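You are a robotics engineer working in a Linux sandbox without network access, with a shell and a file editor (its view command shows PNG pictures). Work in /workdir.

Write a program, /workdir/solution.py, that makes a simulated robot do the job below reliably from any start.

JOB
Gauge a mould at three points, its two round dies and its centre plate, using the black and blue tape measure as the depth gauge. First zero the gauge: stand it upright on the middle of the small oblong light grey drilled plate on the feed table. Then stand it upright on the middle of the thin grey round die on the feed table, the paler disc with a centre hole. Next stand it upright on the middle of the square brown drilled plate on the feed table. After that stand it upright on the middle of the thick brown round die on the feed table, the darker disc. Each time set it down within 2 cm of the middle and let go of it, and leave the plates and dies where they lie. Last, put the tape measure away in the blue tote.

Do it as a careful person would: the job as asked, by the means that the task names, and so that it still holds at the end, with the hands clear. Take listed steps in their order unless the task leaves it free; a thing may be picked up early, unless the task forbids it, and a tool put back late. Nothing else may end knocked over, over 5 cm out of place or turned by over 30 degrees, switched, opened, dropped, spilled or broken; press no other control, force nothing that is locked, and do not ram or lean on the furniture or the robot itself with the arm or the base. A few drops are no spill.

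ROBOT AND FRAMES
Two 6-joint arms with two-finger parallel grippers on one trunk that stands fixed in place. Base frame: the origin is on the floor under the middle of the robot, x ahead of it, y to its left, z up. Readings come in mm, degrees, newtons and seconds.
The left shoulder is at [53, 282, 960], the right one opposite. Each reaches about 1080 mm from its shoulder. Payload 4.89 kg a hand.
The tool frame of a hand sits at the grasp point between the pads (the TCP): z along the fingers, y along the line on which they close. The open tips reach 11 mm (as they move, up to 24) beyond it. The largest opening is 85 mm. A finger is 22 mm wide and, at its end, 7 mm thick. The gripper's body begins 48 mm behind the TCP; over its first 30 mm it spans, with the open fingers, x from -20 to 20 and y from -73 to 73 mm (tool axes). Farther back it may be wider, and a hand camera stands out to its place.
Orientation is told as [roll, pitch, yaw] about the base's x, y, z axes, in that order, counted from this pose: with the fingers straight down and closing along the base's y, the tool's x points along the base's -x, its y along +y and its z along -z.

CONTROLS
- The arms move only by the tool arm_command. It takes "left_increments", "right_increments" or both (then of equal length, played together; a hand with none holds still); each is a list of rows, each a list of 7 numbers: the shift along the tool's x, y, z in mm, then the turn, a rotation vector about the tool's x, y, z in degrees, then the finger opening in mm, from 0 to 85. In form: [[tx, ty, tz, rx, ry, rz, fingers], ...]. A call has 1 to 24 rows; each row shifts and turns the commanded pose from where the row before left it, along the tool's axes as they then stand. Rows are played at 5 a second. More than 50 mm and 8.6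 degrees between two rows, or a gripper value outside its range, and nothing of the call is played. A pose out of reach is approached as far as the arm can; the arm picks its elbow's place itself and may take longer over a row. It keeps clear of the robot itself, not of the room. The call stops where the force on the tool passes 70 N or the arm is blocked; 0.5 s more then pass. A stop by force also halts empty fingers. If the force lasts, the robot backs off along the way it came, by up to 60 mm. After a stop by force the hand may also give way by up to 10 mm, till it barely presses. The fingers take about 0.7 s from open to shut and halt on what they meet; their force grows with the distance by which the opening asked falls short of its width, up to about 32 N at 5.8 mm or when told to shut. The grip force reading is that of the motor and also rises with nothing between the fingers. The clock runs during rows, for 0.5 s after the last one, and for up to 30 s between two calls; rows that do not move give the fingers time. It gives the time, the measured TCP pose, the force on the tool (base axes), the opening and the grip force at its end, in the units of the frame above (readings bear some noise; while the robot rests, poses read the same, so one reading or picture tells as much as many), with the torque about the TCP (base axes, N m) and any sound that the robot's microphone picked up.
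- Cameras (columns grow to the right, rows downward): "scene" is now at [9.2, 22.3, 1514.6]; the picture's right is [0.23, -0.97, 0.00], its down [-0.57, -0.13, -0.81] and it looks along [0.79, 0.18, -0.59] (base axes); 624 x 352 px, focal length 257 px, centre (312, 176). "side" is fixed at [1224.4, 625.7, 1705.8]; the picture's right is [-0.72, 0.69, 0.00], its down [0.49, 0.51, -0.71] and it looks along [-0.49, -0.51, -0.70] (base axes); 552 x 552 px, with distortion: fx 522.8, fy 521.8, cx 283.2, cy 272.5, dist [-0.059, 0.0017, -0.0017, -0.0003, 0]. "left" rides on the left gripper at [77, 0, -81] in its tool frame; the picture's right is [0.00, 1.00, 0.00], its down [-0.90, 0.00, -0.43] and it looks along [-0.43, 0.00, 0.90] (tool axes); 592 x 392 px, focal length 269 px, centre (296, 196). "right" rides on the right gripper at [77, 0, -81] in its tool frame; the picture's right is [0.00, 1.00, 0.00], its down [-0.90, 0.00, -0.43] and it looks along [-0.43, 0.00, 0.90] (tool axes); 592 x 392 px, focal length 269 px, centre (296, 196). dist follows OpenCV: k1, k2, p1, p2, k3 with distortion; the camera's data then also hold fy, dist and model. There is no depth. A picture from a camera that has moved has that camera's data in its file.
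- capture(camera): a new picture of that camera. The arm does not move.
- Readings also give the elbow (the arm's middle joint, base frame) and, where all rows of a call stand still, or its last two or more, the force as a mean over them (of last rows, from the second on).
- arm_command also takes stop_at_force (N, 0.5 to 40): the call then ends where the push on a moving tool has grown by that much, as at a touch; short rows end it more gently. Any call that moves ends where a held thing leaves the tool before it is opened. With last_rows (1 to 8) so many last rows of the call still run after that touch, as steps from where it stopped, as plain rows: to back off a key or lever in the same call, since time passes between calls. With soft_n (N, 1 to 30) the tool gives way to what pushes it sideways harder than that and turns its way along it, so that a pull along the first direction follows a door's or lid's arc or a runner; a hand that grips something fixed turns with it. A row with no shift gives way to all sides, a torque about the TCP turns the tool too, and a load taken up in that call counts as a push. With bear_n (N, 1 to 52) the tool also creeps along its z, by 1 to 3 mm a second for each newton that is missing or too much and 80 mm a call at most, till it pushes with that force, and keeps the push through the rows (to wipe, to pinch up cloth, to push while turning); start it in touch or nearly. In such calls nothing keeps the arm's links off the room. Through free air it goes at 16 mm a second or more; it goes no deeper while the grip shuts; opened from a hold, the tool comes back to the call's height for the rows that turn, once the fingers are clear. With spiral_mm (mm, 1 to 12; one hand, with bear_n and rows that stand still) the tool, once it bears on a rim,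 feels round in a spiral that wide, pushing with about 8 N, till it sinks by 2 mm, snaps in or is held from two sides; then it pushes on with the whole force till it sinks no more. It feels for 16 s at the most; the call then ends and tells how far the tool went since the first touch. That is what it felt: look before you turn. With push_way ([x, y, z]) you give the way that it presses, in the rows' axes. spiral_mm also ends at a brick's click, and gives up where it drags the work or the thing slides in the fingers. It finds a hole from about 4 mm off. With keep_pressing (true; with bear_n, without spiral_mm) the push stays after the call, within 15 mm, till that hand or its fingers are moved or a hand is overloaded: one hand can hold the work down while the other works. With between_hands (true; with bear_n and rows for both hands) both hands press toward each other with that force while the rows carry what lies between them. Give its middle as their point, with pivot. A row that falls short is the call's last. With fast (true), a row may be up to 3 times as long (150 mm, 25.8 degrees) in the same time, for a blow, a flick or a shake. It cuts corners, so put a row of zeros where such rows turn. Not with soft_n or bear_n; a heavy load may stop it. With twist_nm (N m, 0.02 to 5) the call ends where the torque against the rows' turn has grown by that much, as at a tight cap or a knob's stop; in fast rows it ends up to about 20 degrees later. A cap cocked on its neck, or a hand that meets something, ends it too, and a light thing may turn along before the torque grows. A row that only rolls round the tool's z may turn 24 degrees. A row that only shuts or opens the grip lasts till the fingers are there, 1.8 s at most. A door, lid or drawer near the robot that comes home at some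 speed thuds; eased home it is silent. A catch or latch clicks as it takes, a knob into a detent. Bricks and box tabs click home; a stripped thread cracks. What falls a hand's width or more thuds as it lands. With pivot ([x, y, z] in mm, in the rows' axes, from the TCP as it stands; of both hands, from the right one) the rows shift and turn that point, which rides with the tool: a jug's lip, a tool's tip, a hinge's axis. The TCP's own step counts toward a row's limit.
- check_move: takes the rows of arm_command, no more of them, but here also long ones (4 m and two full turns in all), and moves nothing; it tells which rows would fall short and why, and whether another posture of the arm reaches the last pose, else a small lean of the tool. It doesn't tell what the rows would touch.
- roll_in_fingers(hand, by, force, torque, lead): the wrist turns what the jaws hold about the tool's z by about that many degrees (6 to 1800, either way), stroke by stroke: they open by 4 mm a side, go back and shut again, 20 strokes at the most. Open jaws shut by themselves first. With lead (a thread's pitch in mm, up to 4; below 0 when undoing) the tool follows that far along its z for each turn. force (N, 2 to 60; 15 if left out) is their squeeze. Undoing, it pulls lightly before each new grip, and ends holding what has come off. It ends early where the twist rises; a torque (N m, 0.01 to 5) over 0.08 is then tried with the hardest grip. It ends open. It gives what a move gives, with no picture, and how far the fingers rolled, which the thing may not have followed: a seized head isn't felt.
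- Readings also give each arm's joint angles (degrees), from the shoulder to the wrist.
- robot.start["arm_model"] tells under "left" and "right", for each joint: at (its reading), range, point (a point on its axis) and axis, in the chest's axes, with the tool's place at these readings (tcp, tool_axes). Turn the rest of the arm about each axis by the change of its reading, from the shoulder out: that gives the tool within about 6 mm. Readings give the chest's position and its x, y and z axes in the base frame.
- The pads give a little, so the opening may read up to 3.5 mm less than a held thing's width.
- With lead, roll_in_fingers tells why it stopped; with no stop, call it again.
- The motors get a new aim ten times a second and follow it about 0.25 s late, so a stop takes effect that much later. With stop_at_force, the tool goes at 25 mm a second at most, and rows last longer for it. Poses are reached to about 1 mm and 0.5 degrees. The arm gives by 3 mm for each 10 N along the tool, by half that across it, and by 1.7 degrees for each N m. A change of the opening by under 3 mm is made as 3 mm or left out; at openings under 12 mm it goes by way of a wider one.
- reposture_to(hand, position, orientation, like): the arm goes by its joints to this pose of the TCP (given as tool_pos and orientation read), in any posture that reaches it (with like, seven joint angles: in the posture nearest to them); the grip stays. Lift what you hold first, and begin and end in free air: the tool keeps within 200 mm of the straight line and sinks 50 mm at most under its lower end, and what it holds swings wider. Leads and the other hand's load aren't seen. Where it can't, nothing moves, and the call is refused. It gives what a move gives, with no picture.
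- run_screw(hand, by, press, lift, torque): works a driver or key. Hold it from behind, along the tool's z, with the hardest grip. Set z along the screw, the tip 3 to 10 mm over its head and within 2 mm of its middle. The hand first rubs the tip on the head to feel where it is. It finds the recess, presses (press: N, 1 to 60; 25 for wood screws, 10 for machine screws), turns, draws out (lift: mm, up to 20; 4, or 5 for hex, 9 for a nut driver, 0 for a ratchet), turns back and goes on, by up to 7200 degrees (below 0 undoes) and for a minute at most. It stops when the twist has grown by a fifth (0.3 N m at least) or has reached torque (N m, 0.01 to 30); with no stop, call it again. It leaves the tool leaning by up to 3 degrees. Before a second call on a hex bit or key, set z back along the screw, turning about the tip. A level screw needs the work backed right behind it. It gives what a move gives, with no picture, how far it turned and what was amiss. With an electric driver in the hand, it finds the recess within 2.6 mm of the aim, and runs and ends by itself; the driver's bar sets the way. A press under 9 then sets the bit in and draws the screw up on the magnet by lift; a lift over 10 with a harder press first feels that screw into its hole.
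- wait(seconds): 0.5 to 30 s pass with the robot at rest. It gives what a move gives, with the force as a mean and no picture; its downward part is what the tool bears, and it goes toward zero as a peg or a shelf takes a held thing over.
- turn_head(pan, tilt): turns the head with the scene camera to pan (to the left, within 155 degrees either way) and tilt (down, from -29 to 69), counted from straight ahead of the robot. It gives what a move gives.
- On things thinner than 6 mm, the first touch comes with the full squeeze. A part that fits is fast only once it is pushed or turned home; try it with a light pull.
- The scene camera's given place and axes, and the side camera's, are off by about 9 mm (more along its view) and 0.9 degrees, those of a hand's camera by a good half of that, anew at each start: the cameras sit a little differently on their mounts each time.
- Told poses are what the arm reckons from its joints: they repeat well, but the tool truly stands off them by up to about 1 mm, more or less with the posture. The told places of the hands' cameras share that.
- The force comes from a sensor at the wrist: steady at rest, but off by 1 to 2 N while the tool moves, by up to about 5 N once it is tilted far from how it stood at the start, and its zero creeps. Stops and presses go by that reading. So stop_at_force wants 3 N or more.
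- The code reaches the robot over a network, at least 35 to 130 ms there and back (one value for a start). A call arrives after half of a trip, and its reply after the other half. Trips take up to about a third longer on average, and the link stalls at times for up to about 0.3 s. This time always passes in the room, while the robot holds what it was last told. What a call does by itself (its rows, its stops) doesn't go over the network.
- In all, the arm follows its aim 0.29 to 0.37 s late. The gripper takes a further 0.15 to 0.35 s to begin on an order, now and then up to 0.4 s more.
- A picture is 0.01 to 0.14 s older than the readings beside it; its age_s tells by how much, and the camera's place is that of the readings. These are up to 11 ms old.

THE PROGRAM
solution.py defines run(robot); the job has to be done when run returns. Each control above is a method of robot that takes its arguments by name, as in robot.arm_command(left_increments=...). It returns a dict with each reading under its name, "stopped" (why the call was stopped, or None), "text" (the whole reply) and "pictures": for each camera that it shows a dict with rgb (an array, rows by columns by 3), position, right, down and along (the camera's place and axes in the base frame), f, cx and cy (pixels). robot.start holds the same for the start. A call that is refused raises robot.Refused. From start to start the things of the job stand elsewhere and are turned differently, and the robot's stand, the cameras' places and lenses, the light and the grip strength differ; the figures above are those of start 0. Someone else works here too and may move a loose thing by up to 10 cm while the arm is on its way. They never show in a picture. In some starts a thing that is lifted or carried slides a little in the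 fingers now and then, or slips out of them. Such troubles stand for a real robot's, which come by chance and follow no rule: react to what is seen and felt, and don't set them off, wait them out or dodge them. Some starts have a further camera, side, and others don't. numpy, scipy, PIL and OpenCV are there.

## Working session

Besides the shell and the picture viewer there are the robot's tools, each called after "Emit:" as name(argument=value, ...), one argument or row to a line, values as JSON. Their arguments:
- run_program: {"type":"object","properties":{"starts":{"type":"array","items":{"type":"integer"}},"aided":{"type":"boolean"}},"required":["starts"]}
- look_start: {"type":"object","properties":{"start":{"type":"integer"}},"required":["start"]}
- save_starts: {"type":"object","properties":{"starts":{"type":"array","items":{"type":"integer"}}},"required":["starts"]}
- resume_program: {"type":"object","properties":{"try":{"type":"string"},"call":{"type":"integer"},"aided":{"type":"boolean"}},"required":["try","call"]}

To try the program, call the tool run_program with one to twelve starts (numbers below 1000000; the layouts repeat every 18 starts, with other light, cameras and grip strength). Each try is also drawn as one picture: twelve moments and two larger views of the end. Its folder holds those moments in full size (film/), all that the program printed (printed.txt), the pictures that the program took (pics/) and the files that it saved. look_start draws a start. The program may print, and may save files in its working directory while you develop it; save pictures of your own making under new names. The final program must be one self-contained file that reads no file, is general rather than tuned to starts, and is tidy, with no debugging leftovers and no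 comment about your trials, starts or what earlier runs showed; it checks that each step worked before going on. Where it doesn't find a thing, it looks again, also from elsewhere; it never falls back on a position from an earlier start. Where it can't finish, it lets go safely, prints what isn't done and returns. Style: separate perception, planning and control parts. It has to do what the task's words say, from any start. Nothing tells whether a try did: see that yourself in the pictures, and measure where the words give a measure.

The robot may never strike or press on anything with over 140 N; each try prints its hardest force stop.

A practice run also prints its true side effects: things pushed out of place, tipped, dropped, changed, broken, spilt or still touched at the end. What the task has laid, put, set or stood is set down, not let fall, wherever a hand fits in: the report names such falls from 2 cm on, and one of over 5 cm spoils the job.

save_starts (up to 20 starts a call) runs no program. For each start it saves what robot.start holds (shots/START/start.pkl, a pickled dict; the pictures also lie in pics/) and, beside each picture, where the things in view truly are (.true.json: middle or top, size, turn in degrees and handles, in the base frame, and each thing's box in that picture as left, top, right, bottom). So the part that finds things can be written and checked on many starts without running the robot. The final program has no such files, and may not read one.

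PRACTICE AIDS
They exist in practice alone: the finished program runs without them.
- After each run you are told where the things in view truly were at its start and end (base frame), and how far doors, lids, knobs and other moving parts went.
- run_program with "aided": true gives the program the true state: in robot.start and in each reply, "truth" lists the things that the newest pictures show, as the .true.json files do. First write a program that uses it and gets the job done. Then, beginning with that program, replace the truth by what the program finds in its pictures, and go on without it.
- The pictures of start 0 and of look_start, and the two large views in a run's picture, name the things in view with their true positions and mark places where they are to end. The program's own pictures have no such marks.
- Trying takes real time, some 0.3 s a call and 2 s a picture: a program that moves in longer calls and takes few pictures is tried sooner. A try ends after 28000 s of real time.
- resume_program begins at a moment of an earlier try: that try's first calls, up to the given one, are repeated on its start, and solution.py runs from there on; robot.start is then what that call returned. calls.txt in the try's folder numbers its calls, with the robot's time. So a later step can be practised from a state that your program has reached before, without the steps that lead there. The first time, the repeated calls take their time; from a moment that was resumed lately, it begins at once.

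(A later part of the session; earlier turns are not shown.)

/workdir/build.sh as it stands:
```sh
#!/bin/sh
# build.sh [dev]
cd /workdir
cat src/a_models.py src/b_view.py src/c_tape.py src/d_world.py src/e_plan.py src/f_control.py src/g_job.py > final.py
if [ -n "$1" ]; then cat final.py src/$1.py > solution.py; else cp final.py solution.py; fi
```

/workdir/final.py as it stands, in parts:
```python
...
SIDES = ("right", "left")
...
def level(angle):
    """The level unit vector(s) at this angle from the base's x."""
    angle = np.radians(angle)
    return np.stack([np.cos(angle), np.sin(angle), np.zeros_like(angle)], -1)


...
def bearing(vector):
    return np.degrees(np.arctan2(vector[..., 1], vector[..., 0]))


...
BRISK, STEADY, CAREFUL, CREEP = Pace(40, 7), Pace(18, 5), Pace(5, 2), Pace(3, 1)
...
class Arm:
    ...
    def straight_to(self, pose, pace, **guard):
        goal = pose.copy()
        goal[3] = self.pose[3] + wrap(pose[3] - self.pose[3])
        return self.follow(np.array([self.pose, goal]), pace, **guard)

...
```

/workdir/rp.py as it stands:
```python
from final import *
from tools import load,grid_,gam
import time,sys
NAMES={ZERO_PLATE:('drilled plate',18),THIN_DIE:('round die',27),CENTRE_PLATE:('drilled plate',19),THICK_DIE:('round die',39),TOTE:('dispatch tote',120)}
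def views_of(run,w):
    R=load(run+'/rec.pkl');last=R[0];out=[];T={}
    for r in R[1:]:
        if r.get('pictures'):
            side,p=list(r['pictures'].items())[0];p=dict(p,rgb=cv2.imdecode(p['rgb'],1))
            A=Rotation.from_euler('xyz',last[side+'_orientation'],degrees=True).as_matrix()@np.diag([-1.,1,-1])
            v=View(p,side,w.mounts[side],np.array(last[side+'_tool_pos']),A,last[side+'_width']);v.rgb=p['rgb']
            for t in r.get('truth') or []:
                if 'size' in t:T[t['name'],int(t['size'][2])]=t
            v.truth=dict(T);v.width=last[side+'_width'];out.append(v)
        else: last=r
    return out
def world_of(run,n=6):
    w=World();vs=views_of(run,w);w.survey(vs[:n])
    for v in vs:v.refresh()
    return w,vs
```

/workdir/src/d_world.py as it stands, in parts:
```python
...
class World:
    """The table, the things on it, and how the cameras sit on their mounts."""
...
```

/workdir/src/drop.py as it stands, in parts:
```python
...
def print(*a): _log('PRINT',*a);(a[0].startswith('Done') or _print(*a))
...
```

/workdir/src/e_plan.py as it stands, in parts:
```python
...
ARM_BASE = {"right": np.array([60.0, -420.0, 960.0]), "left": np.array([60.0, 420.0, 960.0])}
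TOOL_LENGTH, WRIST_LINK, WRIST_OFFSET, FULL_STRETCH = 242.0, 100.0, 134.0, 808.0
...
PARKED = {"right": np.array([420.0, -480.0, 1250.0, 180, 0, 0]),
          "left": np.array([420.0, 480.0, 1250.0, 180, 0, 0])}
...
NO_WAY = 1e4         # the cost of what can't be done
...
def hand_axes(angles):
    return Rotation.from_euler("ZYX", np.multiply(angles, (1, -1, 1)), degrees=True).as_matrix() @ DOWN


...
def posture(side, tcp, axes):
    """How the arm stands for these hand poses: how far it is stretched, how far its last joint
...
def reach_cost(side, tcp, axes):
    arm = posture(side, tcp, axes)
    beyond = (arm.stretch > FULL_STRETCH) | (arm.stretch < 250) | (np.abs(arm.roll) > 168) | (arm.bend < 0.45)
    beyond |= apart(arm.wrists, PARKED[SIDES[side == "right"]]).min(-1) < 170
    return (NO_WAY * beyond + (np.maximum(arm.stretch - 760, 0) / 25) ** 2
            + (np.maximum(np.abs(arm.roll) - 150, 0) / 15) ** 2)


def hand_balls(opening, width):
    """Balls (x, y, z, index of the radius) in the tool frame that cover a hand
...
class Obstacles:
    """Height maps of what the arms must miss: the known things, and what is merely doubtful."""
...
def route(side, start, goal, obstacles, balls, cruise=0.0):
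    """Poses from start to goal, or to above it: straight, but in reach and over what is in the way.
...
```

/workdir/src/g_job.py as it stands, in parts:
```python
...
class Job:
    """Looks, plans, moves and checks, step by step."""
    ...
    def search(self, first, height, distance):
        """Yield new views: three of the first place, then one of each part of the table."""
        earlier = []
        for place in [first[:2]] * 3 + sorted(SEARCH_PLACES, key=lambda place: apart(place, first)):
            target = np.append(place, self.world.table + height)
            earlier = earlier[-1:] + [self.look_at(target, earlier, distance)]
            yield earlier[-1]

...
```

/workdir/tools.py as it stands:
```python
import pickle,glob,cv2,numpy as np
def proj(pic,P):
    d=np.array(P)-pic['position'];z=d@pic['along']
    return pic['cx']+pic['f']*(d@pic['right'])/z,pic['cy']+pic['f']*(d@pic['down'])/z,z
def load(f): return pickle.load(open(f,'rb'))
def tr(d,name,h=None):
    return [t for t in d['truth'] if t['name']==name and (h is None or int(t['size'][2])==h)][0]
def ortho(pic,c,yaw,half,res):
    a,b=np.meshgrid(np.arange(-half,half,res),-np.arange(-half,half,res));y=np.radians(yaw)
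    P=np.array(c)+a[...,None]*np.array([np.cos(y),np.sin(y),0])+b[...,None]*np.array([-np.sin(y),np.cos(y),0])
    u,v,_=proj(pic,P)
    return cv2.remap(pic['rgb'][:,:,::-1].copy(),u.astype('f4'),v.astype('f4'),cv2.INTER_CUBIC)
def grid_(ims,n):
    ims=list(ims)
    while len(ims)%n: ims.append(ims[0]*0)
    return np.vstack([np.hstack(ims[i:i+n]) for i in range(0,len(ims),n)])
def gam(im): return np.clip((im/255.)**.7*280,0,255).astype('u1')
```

View /workdir/viz/b.png

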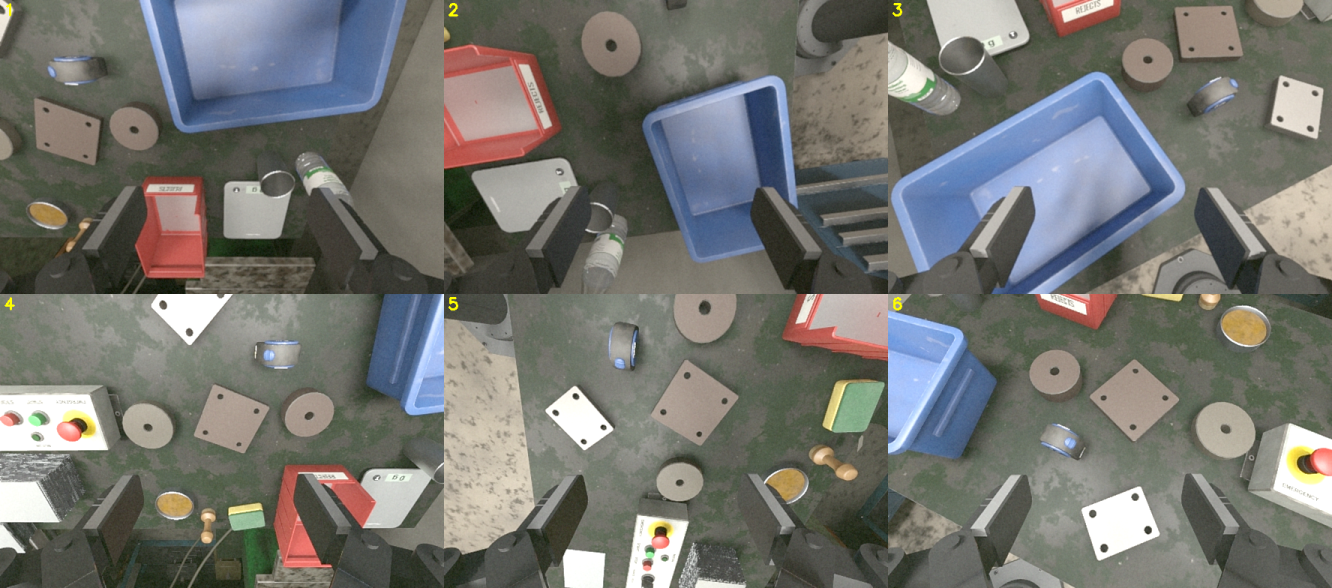

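```bash
cd /workdir && python3 - <<'E'
from rp import *
R=load('runs/010_start24/rec.pkl')
for i in (128,129,130,133):
    r=R[i];print(i,r['text'][:900],'\n',r.get('left_joint angles'),r.get('left_elbow'),r.get('right_joint angles'),'\n')
print(R[0]['arm_model']['left'])
p=np.array([726.6, 64.9, 934, 47.2, 60.0, 0.0]);print(posture('left',p[:3],hand_axes(p[3:])))
E
for s in 18 19 21 32; do echo == $s; grep -v "look\|stop stopped\|confirm \[\|ending\|True" runs/010_start$s/log.txt | tail -n +3| cut -c1-170; done
```

```text
128 time_s: 282.1
left_tool_pos: [420.8, 479.5, 1249.5]
left_orientation: [0.1, -0.1, 0.0]
left_contact_force: [0.0, 0.4, -0.5]
left_torque: [-0.06, 0.01, 0.0]
left_width: 85.1
left_grasp_force: 0.0
left_joint angles: [-30.8, -17.9, 0.0, 89.0, 71.2, 90.0, -30.8]
left_elbow: [-48.9, 347.0, 1364.0]
right_tool_pos: [419.4, -480.7, 1248.4]
right_orientation: [0.3, 0.1, -0.2]
right_contact_force: [0.6, 0.1, -0.3]
right_torque: [-0.01, 0.09, -0.02]
right_width: 66.1
right_grasp_force: 0.0
right_joint angles: [-31.2, -18.0, 0.0, 89.2, 70.9, 89.8, -31.0]
right_elbow: [-49.0, -346.0, 1363.9]
right joints allow a turn about the tool's z of: [200.0, -140.0]
chest position: [-0.3, -0.0, 960.0]
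chest axes: [[1.0, 0.0, 0.0001], [0.0, 1.0, 0.0], [-0.0001, 0.0, 1.0]]
head pan, tilt: [22.1, 39.8] 
 [-30.8, -17.9, 0.0, 89.0, 71.2, 90.0, -30.8] [-48.9, 347.0, 1364.0] [-31.2, -18.0, 0.0, 89.2, 70.9, 89.8, -31.0] 

129 time_s: 285.7
left_tool_pos: [593.0, 246.2, 1060.7]
left_orientation: [0.3, 33.8, -74.4]
left_contact_force: [-0.5, 1.3, 0.9]
left_torque: [-0.16, -0.13, 0.0]
left_width: 85.1
left_grasp_force: 0.1
left_joint angles: [16.1, 20.5, 0.0, 78.8, 80.2, 118.5, -53.5]
left_elbow: [200.9, 372.1, 1357.9]
right_tool_pos: [419.4, -480.8, 1248.2]
right_orientation: [0.2, 0.2, -0.2]
right_contact_force: [0.9, -0.4, 0.2]
right_torque: [0.04, 0.12, -0.02]
right_width: 66.1
right_grasp_force: 0.1
right_joint angles: [-31.2, -18.0, 0.0, 89.2, 71.0, 89.9, -31.0]
right_elbow: [-49.0, -346.0, 1363.9]
left joints allow a turn about the tool's z of: [120.0, -220.0]
chest position: [-0.2, -0.0, 960.0]
chest axes: [[1.0, -0.0001, 0.0], [0.0001, 1.0, 0.0], [0.0, 0.0, 1.0]]
head pan, tilt: [22.1, 39.8] 
 [16.1, 20.5, 0.0, 78.8, 80.2, 118.5, -53.5] [200.9, 372.1, 1357.9] [-31.2, -18.0, 0.0, 89.2, 71.0, 89.9, -31.0] 

130 time_s: 288.4
left_tool_pos: [716.9, 78.2, 1038.4]
left_orientation: [-0.4, 58.0, -128.6]
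left_contact_force: [0.2, 0.4, 2.0]
left_torque: [-0.13, 0.12, -0.02]
left_width: 85.1
left_grasp_force: 0.0
left_joint angles: [32.9, 37.0, 0.0, 75.0, 120.4, 147.6, -100.1]
left_elbow: [271.0, 274.9, 1299.0]
left hand out of reach, approached as far as the arm can: row 10 (row 10: the arm would meet the robot's body; short by 6.0 mm and 2.0 degrees)
right_tool_pos: [419.5, -480.7, 1248.2]
right_orientation: [0.2, 0.2, -0.1]
right_contact_force: [0.6, 0.0, 0.0]
right_torque: [-0.01, 0.09, -0.03]
right_width: 66.1
right_grasp_force: 0.1
right_joint angles: [-31.1, -18.0, 0.0, 89.2, 71.0, 89.9, -31.0]
right_elbow: [-49.0, -346.0, 1363.9]
left joints allow a turn about the tool's z of: [0.0, -130.0]
chest position: [-0.2, -0.0, 960.0]
chest axes: [[1.0, 0.0, 0.0], [0.0, 1.0, 0.0], [0.0, 0.0, 1.0]]
head 
 [32.9, 37.0, 0.0, 75.0, 120.4, 147.6, -100.1] [271.0, 274.9, 1299.0] [-31.1, -18.0, 0.0, 89.2, 71.0, 89.9, -31.0] 

133 time_s: 292.8
left_tool_pos: [716.9, 78.1, 1058.2]
left_orientation: [-0.2, 58.0, -129.1]
left_contact_force: [0.4, -0.4, 1.7]
left_torque: [-0.02, 0.11, 0.07]
left_width: 85.1
left_grasp_force: 0.1
left_joint angles: [32.9, 35.9, 0.0, 74.1, 119.3, 147.6, -101.1]
left_elbow: [265.1, 278.9, 1304.0]
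left hand out of reach, approached as far as the arm can: row 1 (row 1: the arm would meet the robot's body; short by 7.0 mm and 2.0 degrees)
right_tool_pos: [419.4, -480.6, 1248.2]
right_orientation: [0.2, 0.2, -0.1]
right_contact_force: [0.7, 0.2, 0.0]
right_torque: [-0.05, 0.08, -0.02]
right_width: 66.1
right_grasp_force: 0.1
right_joint angles: [-31.1, -18.0, 0.0, 89.2, 71.0, 89.9, -31.0]
right_elbow: [-49.0, -346.0, 1363.9]
left joints allow a turn about the tool's z of: [0.0, -130.0]
chest position: [-0.2, -0.0, 960.0]
chest axes: [[1.0, 0.0, 0.0], [0.0, 1.0, 0.0], [0.0, 0.0, 1.0]]
head p 
 [32.9, 35.9, 0.0, 74.1, 119.3, 147.6, -101.1] [265.1, 278.9, 1304.0] [-31.1, -18.0, 0.0, 89.2, 71.0, 89.9, -31.0] 

{'at': [8.83, -0.76, 0.0, 95.34, 94.6, 89.97, 8.87], 'range': [[-170.0, 170.0], [-95.0, 112.0], [0.0, 0.0], [2.0, 164.0], [-66.0, 273.0], [-170.0, 170.0], [-175.0, 175.0]], 'point': [[60.0, 420.0, 0.0], [38.8, 283.6, 0.0], [38.8, 283.6, 0.0], [53.4, 413.9, 425.0], [439.5, 354.0, 393.6], [420.0, 228.5, 393.6], [518.8, 213.1, 293.6]], 'axis': [[0.0, 0.0, -1.0], [0.1535, 0.9882, 0.0], [0.0, 0.0, 0.0], [0.1535, 0.9882, 0.0], [-0.1535, -0.9882, 0.0], [0.9882, -0.1535, 0.0002], [-0.0001, 0.0006, 1.0]], 'slides': [False, False, False, False, False, False, False], 'tcp': [518.8, 213.0, 151.6], 'tool_axes': [[-1.0, -0.0008, -0.0001], [-0.0008, 1.0, -0.0006], [0.0001, -0.0006, -1.0]]}
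Posture(stretch=np.float64(625.5591831897424), roll=np.float64(107.98396498345329), bend=np.float64(0.5188931661623779), wrists=array([[ 578.04428083,   76.05989369, 1028.26139499],
       [ 503.92684747,  -35.5761492 , 1028.26139499],
       [ 584.20394997,  -88.87374593, 1055.        ]]))
== 18
  52.1 c22 p9 move right 32.0 0 [770.2, -65.0, 816.5, -89.4, 20.0, 0.0] light grey plate
  77.6 c31 p11 INJECT drop at row 3 of 6
  81.3 c33 p11 PRINT On the way to the light grey plate: the tape measure slipped out of the fingers.
 100.2 c44 p15   identify [696.8, -113.0, 811.4] [692.3, -132.9, 829.4] yaw -88 tilt 0 err [-0.7, -0.9, -1.6] true yaw -88.0 tilt 1 0.92
 100.2 c44 p15 move right 32.0 0 [692.2, -131.0, 834.5, -87.5, 20.0, 0.0] light grey plate
 136.4 c60 p19 PRINT Done: light grey plate.
 136.4 c60 p19 move right 32.0 0 [697.3, -167.0, 834.5, 89.9, 20.0, -0.0] thin grey die
 160.6 c70 p21 INJECT drop at row 3 of 6
 164.4 c72 p21 PRINT On the way to the thin grey die: the tape measure slipped out of the fingers.
 185.3 c83 p25   identify [939.5, -277.2, 811.4] [927.8, -272.3, 838.4] yaw -154 tilt 0 err [-0.2, -1.3, -1.6] true yaw -154.0 tilt 1 0.96
 185.3 c83 p25 move right 32.0 0 [926.1, -273.1, 843.5, 25.7, 20.0, 0.0] thin grey die
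 215.2 c98 p29 PRINT Done: thin grey die.
 215.2 c98 p29 move right 32.0 0 [948.4, -245.2, 843.1, 30.3, 30.0, -0.0] square brown plate
 242.2 c114 p33 PRINT Done: square brown plate.
 242.2 c114 p33 move right 32.0 0 [938.6, -93.3, 835.1, 45.6, 30.0, 0.0] thick brown die
 271.6 c130 p37 PRINT Done: thick brown die.
 271.6 c130 p37 move left 32.0 0 [796.7, 102.6, 855.7, 59.9, 10.0, 0.0] blue tote
 304.4 c143 p40     follow left 18 to [832.2, 413.8, 862.7, 120.1, 9.9, 0.2] top 978.6 err [-0.2, 0.2, -0.0] 31.8 None
 317.1 c150 p42 PRINT Done: blue tote.
== 19
  43.9 c21 p9 move right 32.0 0 [846.6, 44.4, 816.9, 90.6, 30.0, 0.0] light grey plate
  65.0 c29 p11 INJECT drop at row 5 of 6
  81.2 c40 p13   confirm None 0.19
  97.6 c49 p17   identify [691.9, -155.8, 812.2] [690.7, -130.7, 830.2] yaw -106 tilt 0 err [-0.3, 0.3, -0.8] true yaw -106.0 tilt 0 0.91
  97.6 c49 p17 is_at light grey plate False 24.3 true 24.7
  97.6 c49 p17 move right 32.0 0 [691.2, -128.9, 835.3, -106.4, 20.0, 0.0] light grey plate
 115.2 c55 p18 INJECT drop at row 2 of 7
 119.6 c57 p18 PRINT On the way to the light grey plate: the tape measure slipped out of the fingers.
 138.1 c68 p22   identify [699.3, -100.9, 812.2] [692.0, -112.0, 830.2] yaw -102 tilt 0 err [-0.0, 0.0, -0.8] true yaw -103.0 tilt 1 0.91
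 138.1 c68 p22 move right 32.0 0 [692.4, -110.2, 835.3, -102.4, 20.0, 0.0] light grey plate
 173.6 c84 p26 PRINT Done: light grey plate.
 173.6 c84 p26 move right 32.0 0 [695.5, -109.2, 835.3, 75.1, 20.0, 0.0] thin grey die
 214.2 c104 p31 PRINT Done: thin grey die.
 214.2 c104 p31 move right 32.0 0 [890.4, -231.7, 843.9, 60.3, 30.0, 0.0] square brown plate
 240.8 c119 p35 PRINT Done: square brown plate.
 240.8 c119 p35 move right 32.0 0 [916.6, -94.6, 834.7, 61.1, 50.0, 0.0] thick brown die
 273.4 c137 p40 PRINT Done: thick brown die.
 273.4 c137 p40 move left 32.0 0 [906.8, 152.8, 855.9, 45.4, 30.0, -0.0] blue tote
 303.9 c148 p42     follow left 18 to [716.1, 361.2, 862.7, 44.6, 30.1, 0.2] top 978.8 err [-0.7, -0.5, -0.2] 32.4 None
 316.9 c155 p44 PRINT Done: blue tote.
== 21
  49.0 c21 p9 move right 32.0 0 [681.9, -41.8, 816.3, -90.7, 20.0, 0.0] light grey plate
  66.6 c27 p10 INJECT drop at row 4 of 8
  71.2 c29 p10 PRINT On the way to the light grey plate: the tape measure slipped out of the fingers.
  89.8 c40 p14   identify [658.8, -85.0, 811.2] [655.8, -91.6, 811.2] yaw -90 tilt 0 err [-1.2, -0.6, -1.8] true yaw -90.0 tilt 1 0.94
  89.8 c40 p14 move right 32.0 0 [655.8, -93.4, 816.3, 90.2, 20.0, 0.0] light grey plate
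 121.7 c55 p18 PRINT Done: light grey plate.
 121.7 c55 p18 move right 32.0 0 [634.1, -187.6, 834.3, -104.7, 20.0, 0.0] thin grey die
 141.9 c63 p19 INJECT drop at row 3 of 15
 148.3 c65 p19 PRINT On the way to the thin grey die: the tape measure slipped out of the fingers.
 166.8 c76 p23   identify [729.6, -243.4, 811.2] [727.5, -237.5, 793.7] yaw -117 tilt 90 err [-1.5, 0.5, -2.3] true yaw -114.0 tilt 90 0.95
 166.8 c76 p23 move right 72.0 12 [731.2, -239.4, 800.9, -26.8, -30.0, 0.0] thin grey die
 220.9 c99 p29 PRINT Done: thin grey die.
 220.9 c99 p29 move right 32.0 0 [796.0, -296.2, 843.3, 45.1, 20.0, 0.0] square brown plate
 257.5 c115 p33 PRINT Done: square brown plate.
 257.5 c115 p33 move right 32.0 0 [922.6, -142.9, 835.3, 45.2, 20.0, -0.0] thick brown die
 287.1 c131 p37 PRINT Done: thick brown die.
 287.1 c131 p37 move left 32.0 0 [779.8, 28.9, 855.3, -120.1, 20.0, 0.0] blue tote
 316.3 c142 p39     follow left 18 to [772.4, 269.0, 862.2, -134.8, 20.0, 0.0] top 979.7 err [-0.3, -0.4, -0.1] 31.8 None
 329.2 c149 p41 PRINT Done: blue tote.
== 32
  46.8 c21 p9 move right 32.0 0 [529.2, -61.6, 817.6, -89.1, 20.0, -0.0] light grey plate
  65.5 c29 p11 INJECT drop at row 2 of 6
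  69.1 c31 p11 PRINT On the way to the light grey plate: the tape measure slipped out of the fingers.
  86.7 c42 p15   identify [617.4, -177.6, 812.5] [606.8, -202.7, 832.8] yaw -106 tilt 1 err [-0.2, -0.7, 1.8] true yaw -107.0 tilt 1 0.95
  86.7 c42 p15 move right 32.0 0 [607.3, -200.9, 837.9, -106.0, 20.2, 1.1] light grey plate
 121.3 c58 p19 PRINT Done: light grey plate.
 121.3 c58 p19 move right 32.0 0 [603.0, -239.5, 835.6, 75.1, 20.0, 0.0] thin grey die
 144.1 c68 p21 INJECT drop at row 3 of 6
 160.4 c80 p23   confirm None 0.09
 175.0 c89 p27   identify [794.6, -344.7, 812.5] [796.6, -309.0, 839.5] yaw -115 tilt 0 err [-0.4, 0.0, -0.5] true yaw -116.0 tilt 0 0.89
 175.0 c89 p27 is_at thin grey die False 40.6 true 41.8
 175.0 c89 p27 move right 32.0 0 [797.3, -307.3, 844.6, -114.6, 20.0, 0.0] thin grey die
 206.0 c104 p31 PRINT Done: thin grey die.
 206.0 c104 p31 move right 32.0 0 [811.3, -271.7, 844.6, 60.2, 20.0, -0.0] square brown plate
 238.3 c121 p35 PRINT Done: square brown plate.
 238.3 c121 p35 move right 32.0 0 [768.8, -118.8, 836.6, 74.9, 20.0, -0.0] thick brown die
 264.1 c136 p39 PRINT Done: thick brown die.
 264.1 c136 p39 move right 32.0 0 [782.3, 41.0, 856.6, 90.0, 20.0, 0.0] blue tote
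 283.5 c145 p41     follow right 18 to [606.8, 310.6, 864.2, 60.1, 19.9, 0.0] top 979.3 err [-0.0, -0.6, 0.6] 32.0 None
 296.1 c152 p43 PRINT Done: blue tote.
```

```bash
cd /workdir && cat > src/chk.py <<'E'

import pickle
def run(robot):
    job=Job(robot)
    for s in SIDES: job.arms[s].straight_to(PARKED[s],BRISK)
    rng=np.random.default_rng(1);out=[]
    w=World();ob=Obstacles(w)
    while len(out)<1300:
        side=SIDES[len(out)%2];arm=job.arms[side]
        pose=np.array([rng.uniform(330,1000),rng.uniform(-450,450),rng.uniform(860,1150),rng.uniform(-180,180),rng.uniform(-62,62),rng.uniform(-30,30)*(rng.random()<.3)])
        if reach_cost(side,pose[:3],hand_axes(pose[3:]))>=NO_WAY: continue
        P=posture(side,pose[:3],hand_axes(pose[3:]))
        if P.bend>0.9 and P.stretch>450 and rng.random()<0.7: continue
        path=route(side,arm.pose,pose,ob,hand_balls(85,85),cruise=1040)
        path=path[np.linspace(0,len(path)-1,21).round().astype(int)][1:]
        tcp,axes,rows=arm.tcp,arm.axes,[]
        for t,a in zip(path[:,:3],hand_axes(path[:,3:])):
            rows.append([float(x) for x in (*(axes.T@(t-tcp)),*Rotation.from_matrix(axes.T@a).as_rotvec(degrees=True),85)]);tcp,axes=t,a
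        try: r=robot.check_move(**{side+'_increments':rows})
        except robot.Refused as e: r={'text':'REFUSED '+str(e)}
        out.append((side,path,r['text']))
        if len(out)<3: print(r)
    pickle.dump(out,open('chk.pkl','wb'))
E
./build.sh chk
```

```text
(no output)
```

Emit:
run_program(
  starts=[0],
  aided=true,
)

```text
start 0: the program ran to its end; ended at 184 s after 1302 calls; force stops 0; side effects: none; picture: runs/011_start0/film.png
truly, at the start (base frame, mm): tape measure middle [771.0, -66.0, 813.0], turned -90.0 degrees; drilled plate middle [697.0, -165.0, 789.0], turned 82.0 degrees; round die middle [951.0, -242.0, 794.0], turned -102.0 degrees; drilled plate middle [940.0, -90.0, 789.0], turned -90.0 degrees; round die middle [797.0, 106.0, 800.0], turned 124.0 degrees; dispatch tote middle [812.0, 374.0, 840.0], turned 64.0 degrees
truly, at the end (base frame, mm): tape measure middle [771.0, -66.0, 813.0], turned -90.0 degrees; drilled plate middle [697.0, -165.0, 789.0], turned 82.0 degrees; round die middle [951.0, -242.0, 794.0], turned -102.0 degrees; drilled plate middle [940.0, -90.0, 789.0], turned -90.0 degrees; round die middle [797.0, 106.0, 800.0], turned 124.0 degrees; dispatch tote middle [812.0, 374.0, 840.0], turned 64.0 degrees
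{'stopped': None, 'text': 'every row is in reach', 'every row is in reach': '', 'truth': [{'name': 'tape measure', 'centre': [771.0, -66.0, 813.0], 'size': [72.0, 32.0, 67.0], 'yaw': -90.0, 'tilt': 1, 'foot_top_z': [780.0, 847.0]}, {'name': 'drilled plate', 'centre': [697.0, -165.0, 789.0], 'size': [84.0, 108.0, 18.0], 'yaw': 82.0, 'tilt': 0, 'foot_top_z': [780.0, 798.0]}, {'name': 'round die', 'centre': [951.0, -242.0, 794.0], 'size': [106.0, 106.0, 27.0], 'yaw': -102.0, 'tilt': 0, 'foot_top_z': [780.0, 807.0]}, {'name': 'drilled plate', 'centre': [940.0, -90.0, 789.0], 'size': [123.0, 123.0, 19.0], 'yaw': -90.0, 'tilt': 0, 'foot_top_z': [780.0, 799.0]}, {'name': 'round die', 'centre': [797.0, 106.0, 800.0], 'size': [95.0, 95.0, 39.0], 'yaw': 124.0, 'tilt': 0, 'foot_top_z': [780.0, 819.0]}, {'name': 'dispatch tote', 'centre': [812.0, 374.0, 840.0], 'size': [300.0, 200.0, 120.0], 'yaw': 64.0, 'tilt': 0, 'foot_top_z': [780.0, 900.0]}], 'pictures': {}}
{'stopped': None, 'text': 'every row is in reach', 'every row is in reach': '', 'truth': [{'name': 'tape measure', 'centre': [771.0, -66.0, 813.0], 'size': [72.0, 32.0, 67.0], 'yaw': -90.0, 'tilt': 1, 'foot_top_z': [780.0, 847.0]}, {'name': 'drilled plate', 'centre': [697.0, -165.0, 789.0], 'size': [84.0, 108.0, 18.0], 'yaw': 82.0, 'tilt': 0, 'foot_top_z': [780.0, 798.0]}, {'name': 'round die', 'centre': [951.0, -242.0, 794.0], 'size': [106.0, 106.0, 27.0], 'yaw': -102.0, 'tilt': 0, 'foot_top_z': [780.0, 807.0]}, {'name': 'drilled plate', 'centre': [940.0, -90.0, 789.0], 'size': [123.0, 123.0, 19.0], 'yaw': -90.0, 'tilt': 0, 'foot_top_z': [780.0, 799.0]}, {'name': 'round die', 'centre': [797.0, 106.0, 800.0], 'size': [95.0, 95.0, 39.0], 'yaw': 124.0, 'tilt': 0, 'foot_top_z': [780.0, 819.0]}, {'name': 'dispatch tote', 'centre':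 [812.0, 374.0, 840.0], 'size': [300.0, 200.0, 120.0], 'yaw': 64.0, 'tilt': 0, 'foot_top_z': [780.0, 900.0]}], 'pictures': {}}
```

```bash
cd /workdir && cat > t12.py <<'E'
from rp import *
import re,collections
out=load('runs/011_start0/chk.pkl')
bad=[o for o in out if o[2]!='every row is in reach']
print(len(bad));print(bad[0][2]);print(bad[1][2])
def j5(side,p):
    sign=1 if side=='right' else -1
    A=hand_axes(p[3:]);third=p[:3]-TOOL_LENGTH*A[:,2]-ARM_BASE[side]
    across=level(bearing(third)-sign*np.degrees(np.arcsin(min(WRIST_OFFSET/np.linalg.norm(third[:2]),1)))+90)
    return np.degrees(np.arccos(sign*across@A[:,2]))
for side,path,t in bad:
    n=int(re.search(r'rows? (\d+)',t).group(1));p=path[n-1];P=posture(side,p[:3],hand_axes(p[3:]))
    why=re.search(r'row \d+: ([^;]*)',t)
    print(side[0],n,p.round().astype(int).tolist(),'st %d roll %d j5 %d'%(P.stretch,P.roll,j5(side,p)),'w1',P.wrists[0].round().astype(int).tolist(),why and why.group(1)[:40])
good=np.array([j5(s,p[-1]) for s,p,t in out if t=='every row is in reach'])
print(np.histogram(good,np.arange(20,161,10)))
E
python3 t12.py | cut -c1-260 | awk 'NR<=4 || NR%2==0' | head -70
```

```text
12
left hand would fall short: row 20 (row 20: the arm would meet the other arm; short by 12.0 mm and 1.0 degrees; no clear posture reaches the last pose from here; it does with the tool turned by [-11.0, 6.0, -9.0] degrees about the base axes)
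left hand would fall short: row 20 (row 20: the arm would meet the other arm; short by 39.0 mm and 3.0 degrees; no clear posture reaches the last pose from here; it does with the tool turned by [-5.0, 14.0, -3.0] degrees about the base axes)
l 20 [376, -378, 939, 27, 38, -14] st 733 roll 92 j5 128 w1 [312, -254, 1103] the arm would meet the other arm
r 20 [444, 437, 945, 147, -57, -21] st 802 roll 80 j5 147 w1 [332, 332, 1036] the arm would meet the other arm
l 20 [356, -309, 869, 190, -46, 0] st 662 roll -77 j5 135 w1 [278, -203, 1020] the arm would meet the other arm
l 19 [435, -174, 1040, 18, 58, 0] st 601 roll 105 j5 146 w1 [316, -91, 1146] the arm would meet the robot's body
l 20 [369, -401, 903, -29, 28, 18] st 754 roll 138 j5 121 w1 [328, -273, 1089] the arm would meet the other arm
l 18 [407, 421, 1152, 168, -46, 0] st 332 roll 64 j5 47 w1 [75, 445, 1291] the arm would meet the robot's body
(array([  4,  56,  97, 152, 129, 114, 127, 114,  85, 106, 156, 108,  36,
       150, 160]))
```

```bash
cd /workdir && python3 t12.py | tail -n +4 | cut -c1-160
```

```text
l 20 [376, -378, 939, 27, 38, -14] st 733 roll 92 j5 128 w1 [312, -254, 1103] the arm would meet the other arm
l 20 [400, -391, 956, 35, 52, -20] st 760 roll 88 j5 143 w1 [302, -291, 1078] the arm would meet the other arm
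r 20 [444, 437, 945, 147, -57, -21] st 802 roll 80 j5 147 w1 [332, 332, 1036] the arm would meet the other arm
l 20 [489, -61, 1024, 10, 57, 17] st 553 roll 109 j5 148 w1 [363, -8, 1136] the arm would meet the robot's body
l 20 [356, -309, 869, 190, -46, 0] st 662 roll -77 j5 135 w1 [278, -203, 1020] the arm would meet the other arm
l 20 [516, 437, 1100, 75, 60, 0] st 401 roll 105 j5 149 w1 [381, 380, 1198] the arm would meet the robot's body
l 19 [435, -174, 1040, 18, 58, 0] st 601 roll 105 j5 146 w1 [316, -91, 1146] the arm would meet the robot's body
r 20 [455, 314, 958, 169, -60, 0] st 697 roll 66 j5 147 w1 [335, 215, 1046] the arm would meet the robot's body
l 20 [369, -401, 903, -29, 28, 18] st 754 roll 138 j5 121 w1 [328, -273, 1089] the arm would meet the other arm
l 20 [716, -146, 1009, 193, -56, -24] st 770 roll -69 j5 149 w1 [586, -119, 1124] the arm would meet the robot's body
l 18 [407, 421, 1152, 168, -46, 0] st 332 roll 64 j5 47 w1 [75, 445, 1291] the arm would meet the robot's body
r 18 [659, -345, 1067, 135, -58, 17] st 502 roll 57 j5 147 w1 [509, -310, 1157] the arm would meet the robot's body
(array([  4,  56,  97, 152, 129, 114, 127, 114,  85, 106, 156, 108,  36,
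         4]), array([ 20,  30,  40,  50,  60,  70,  80,  90, 100, 110, 120, 130, 140,
       150, 160]))
```

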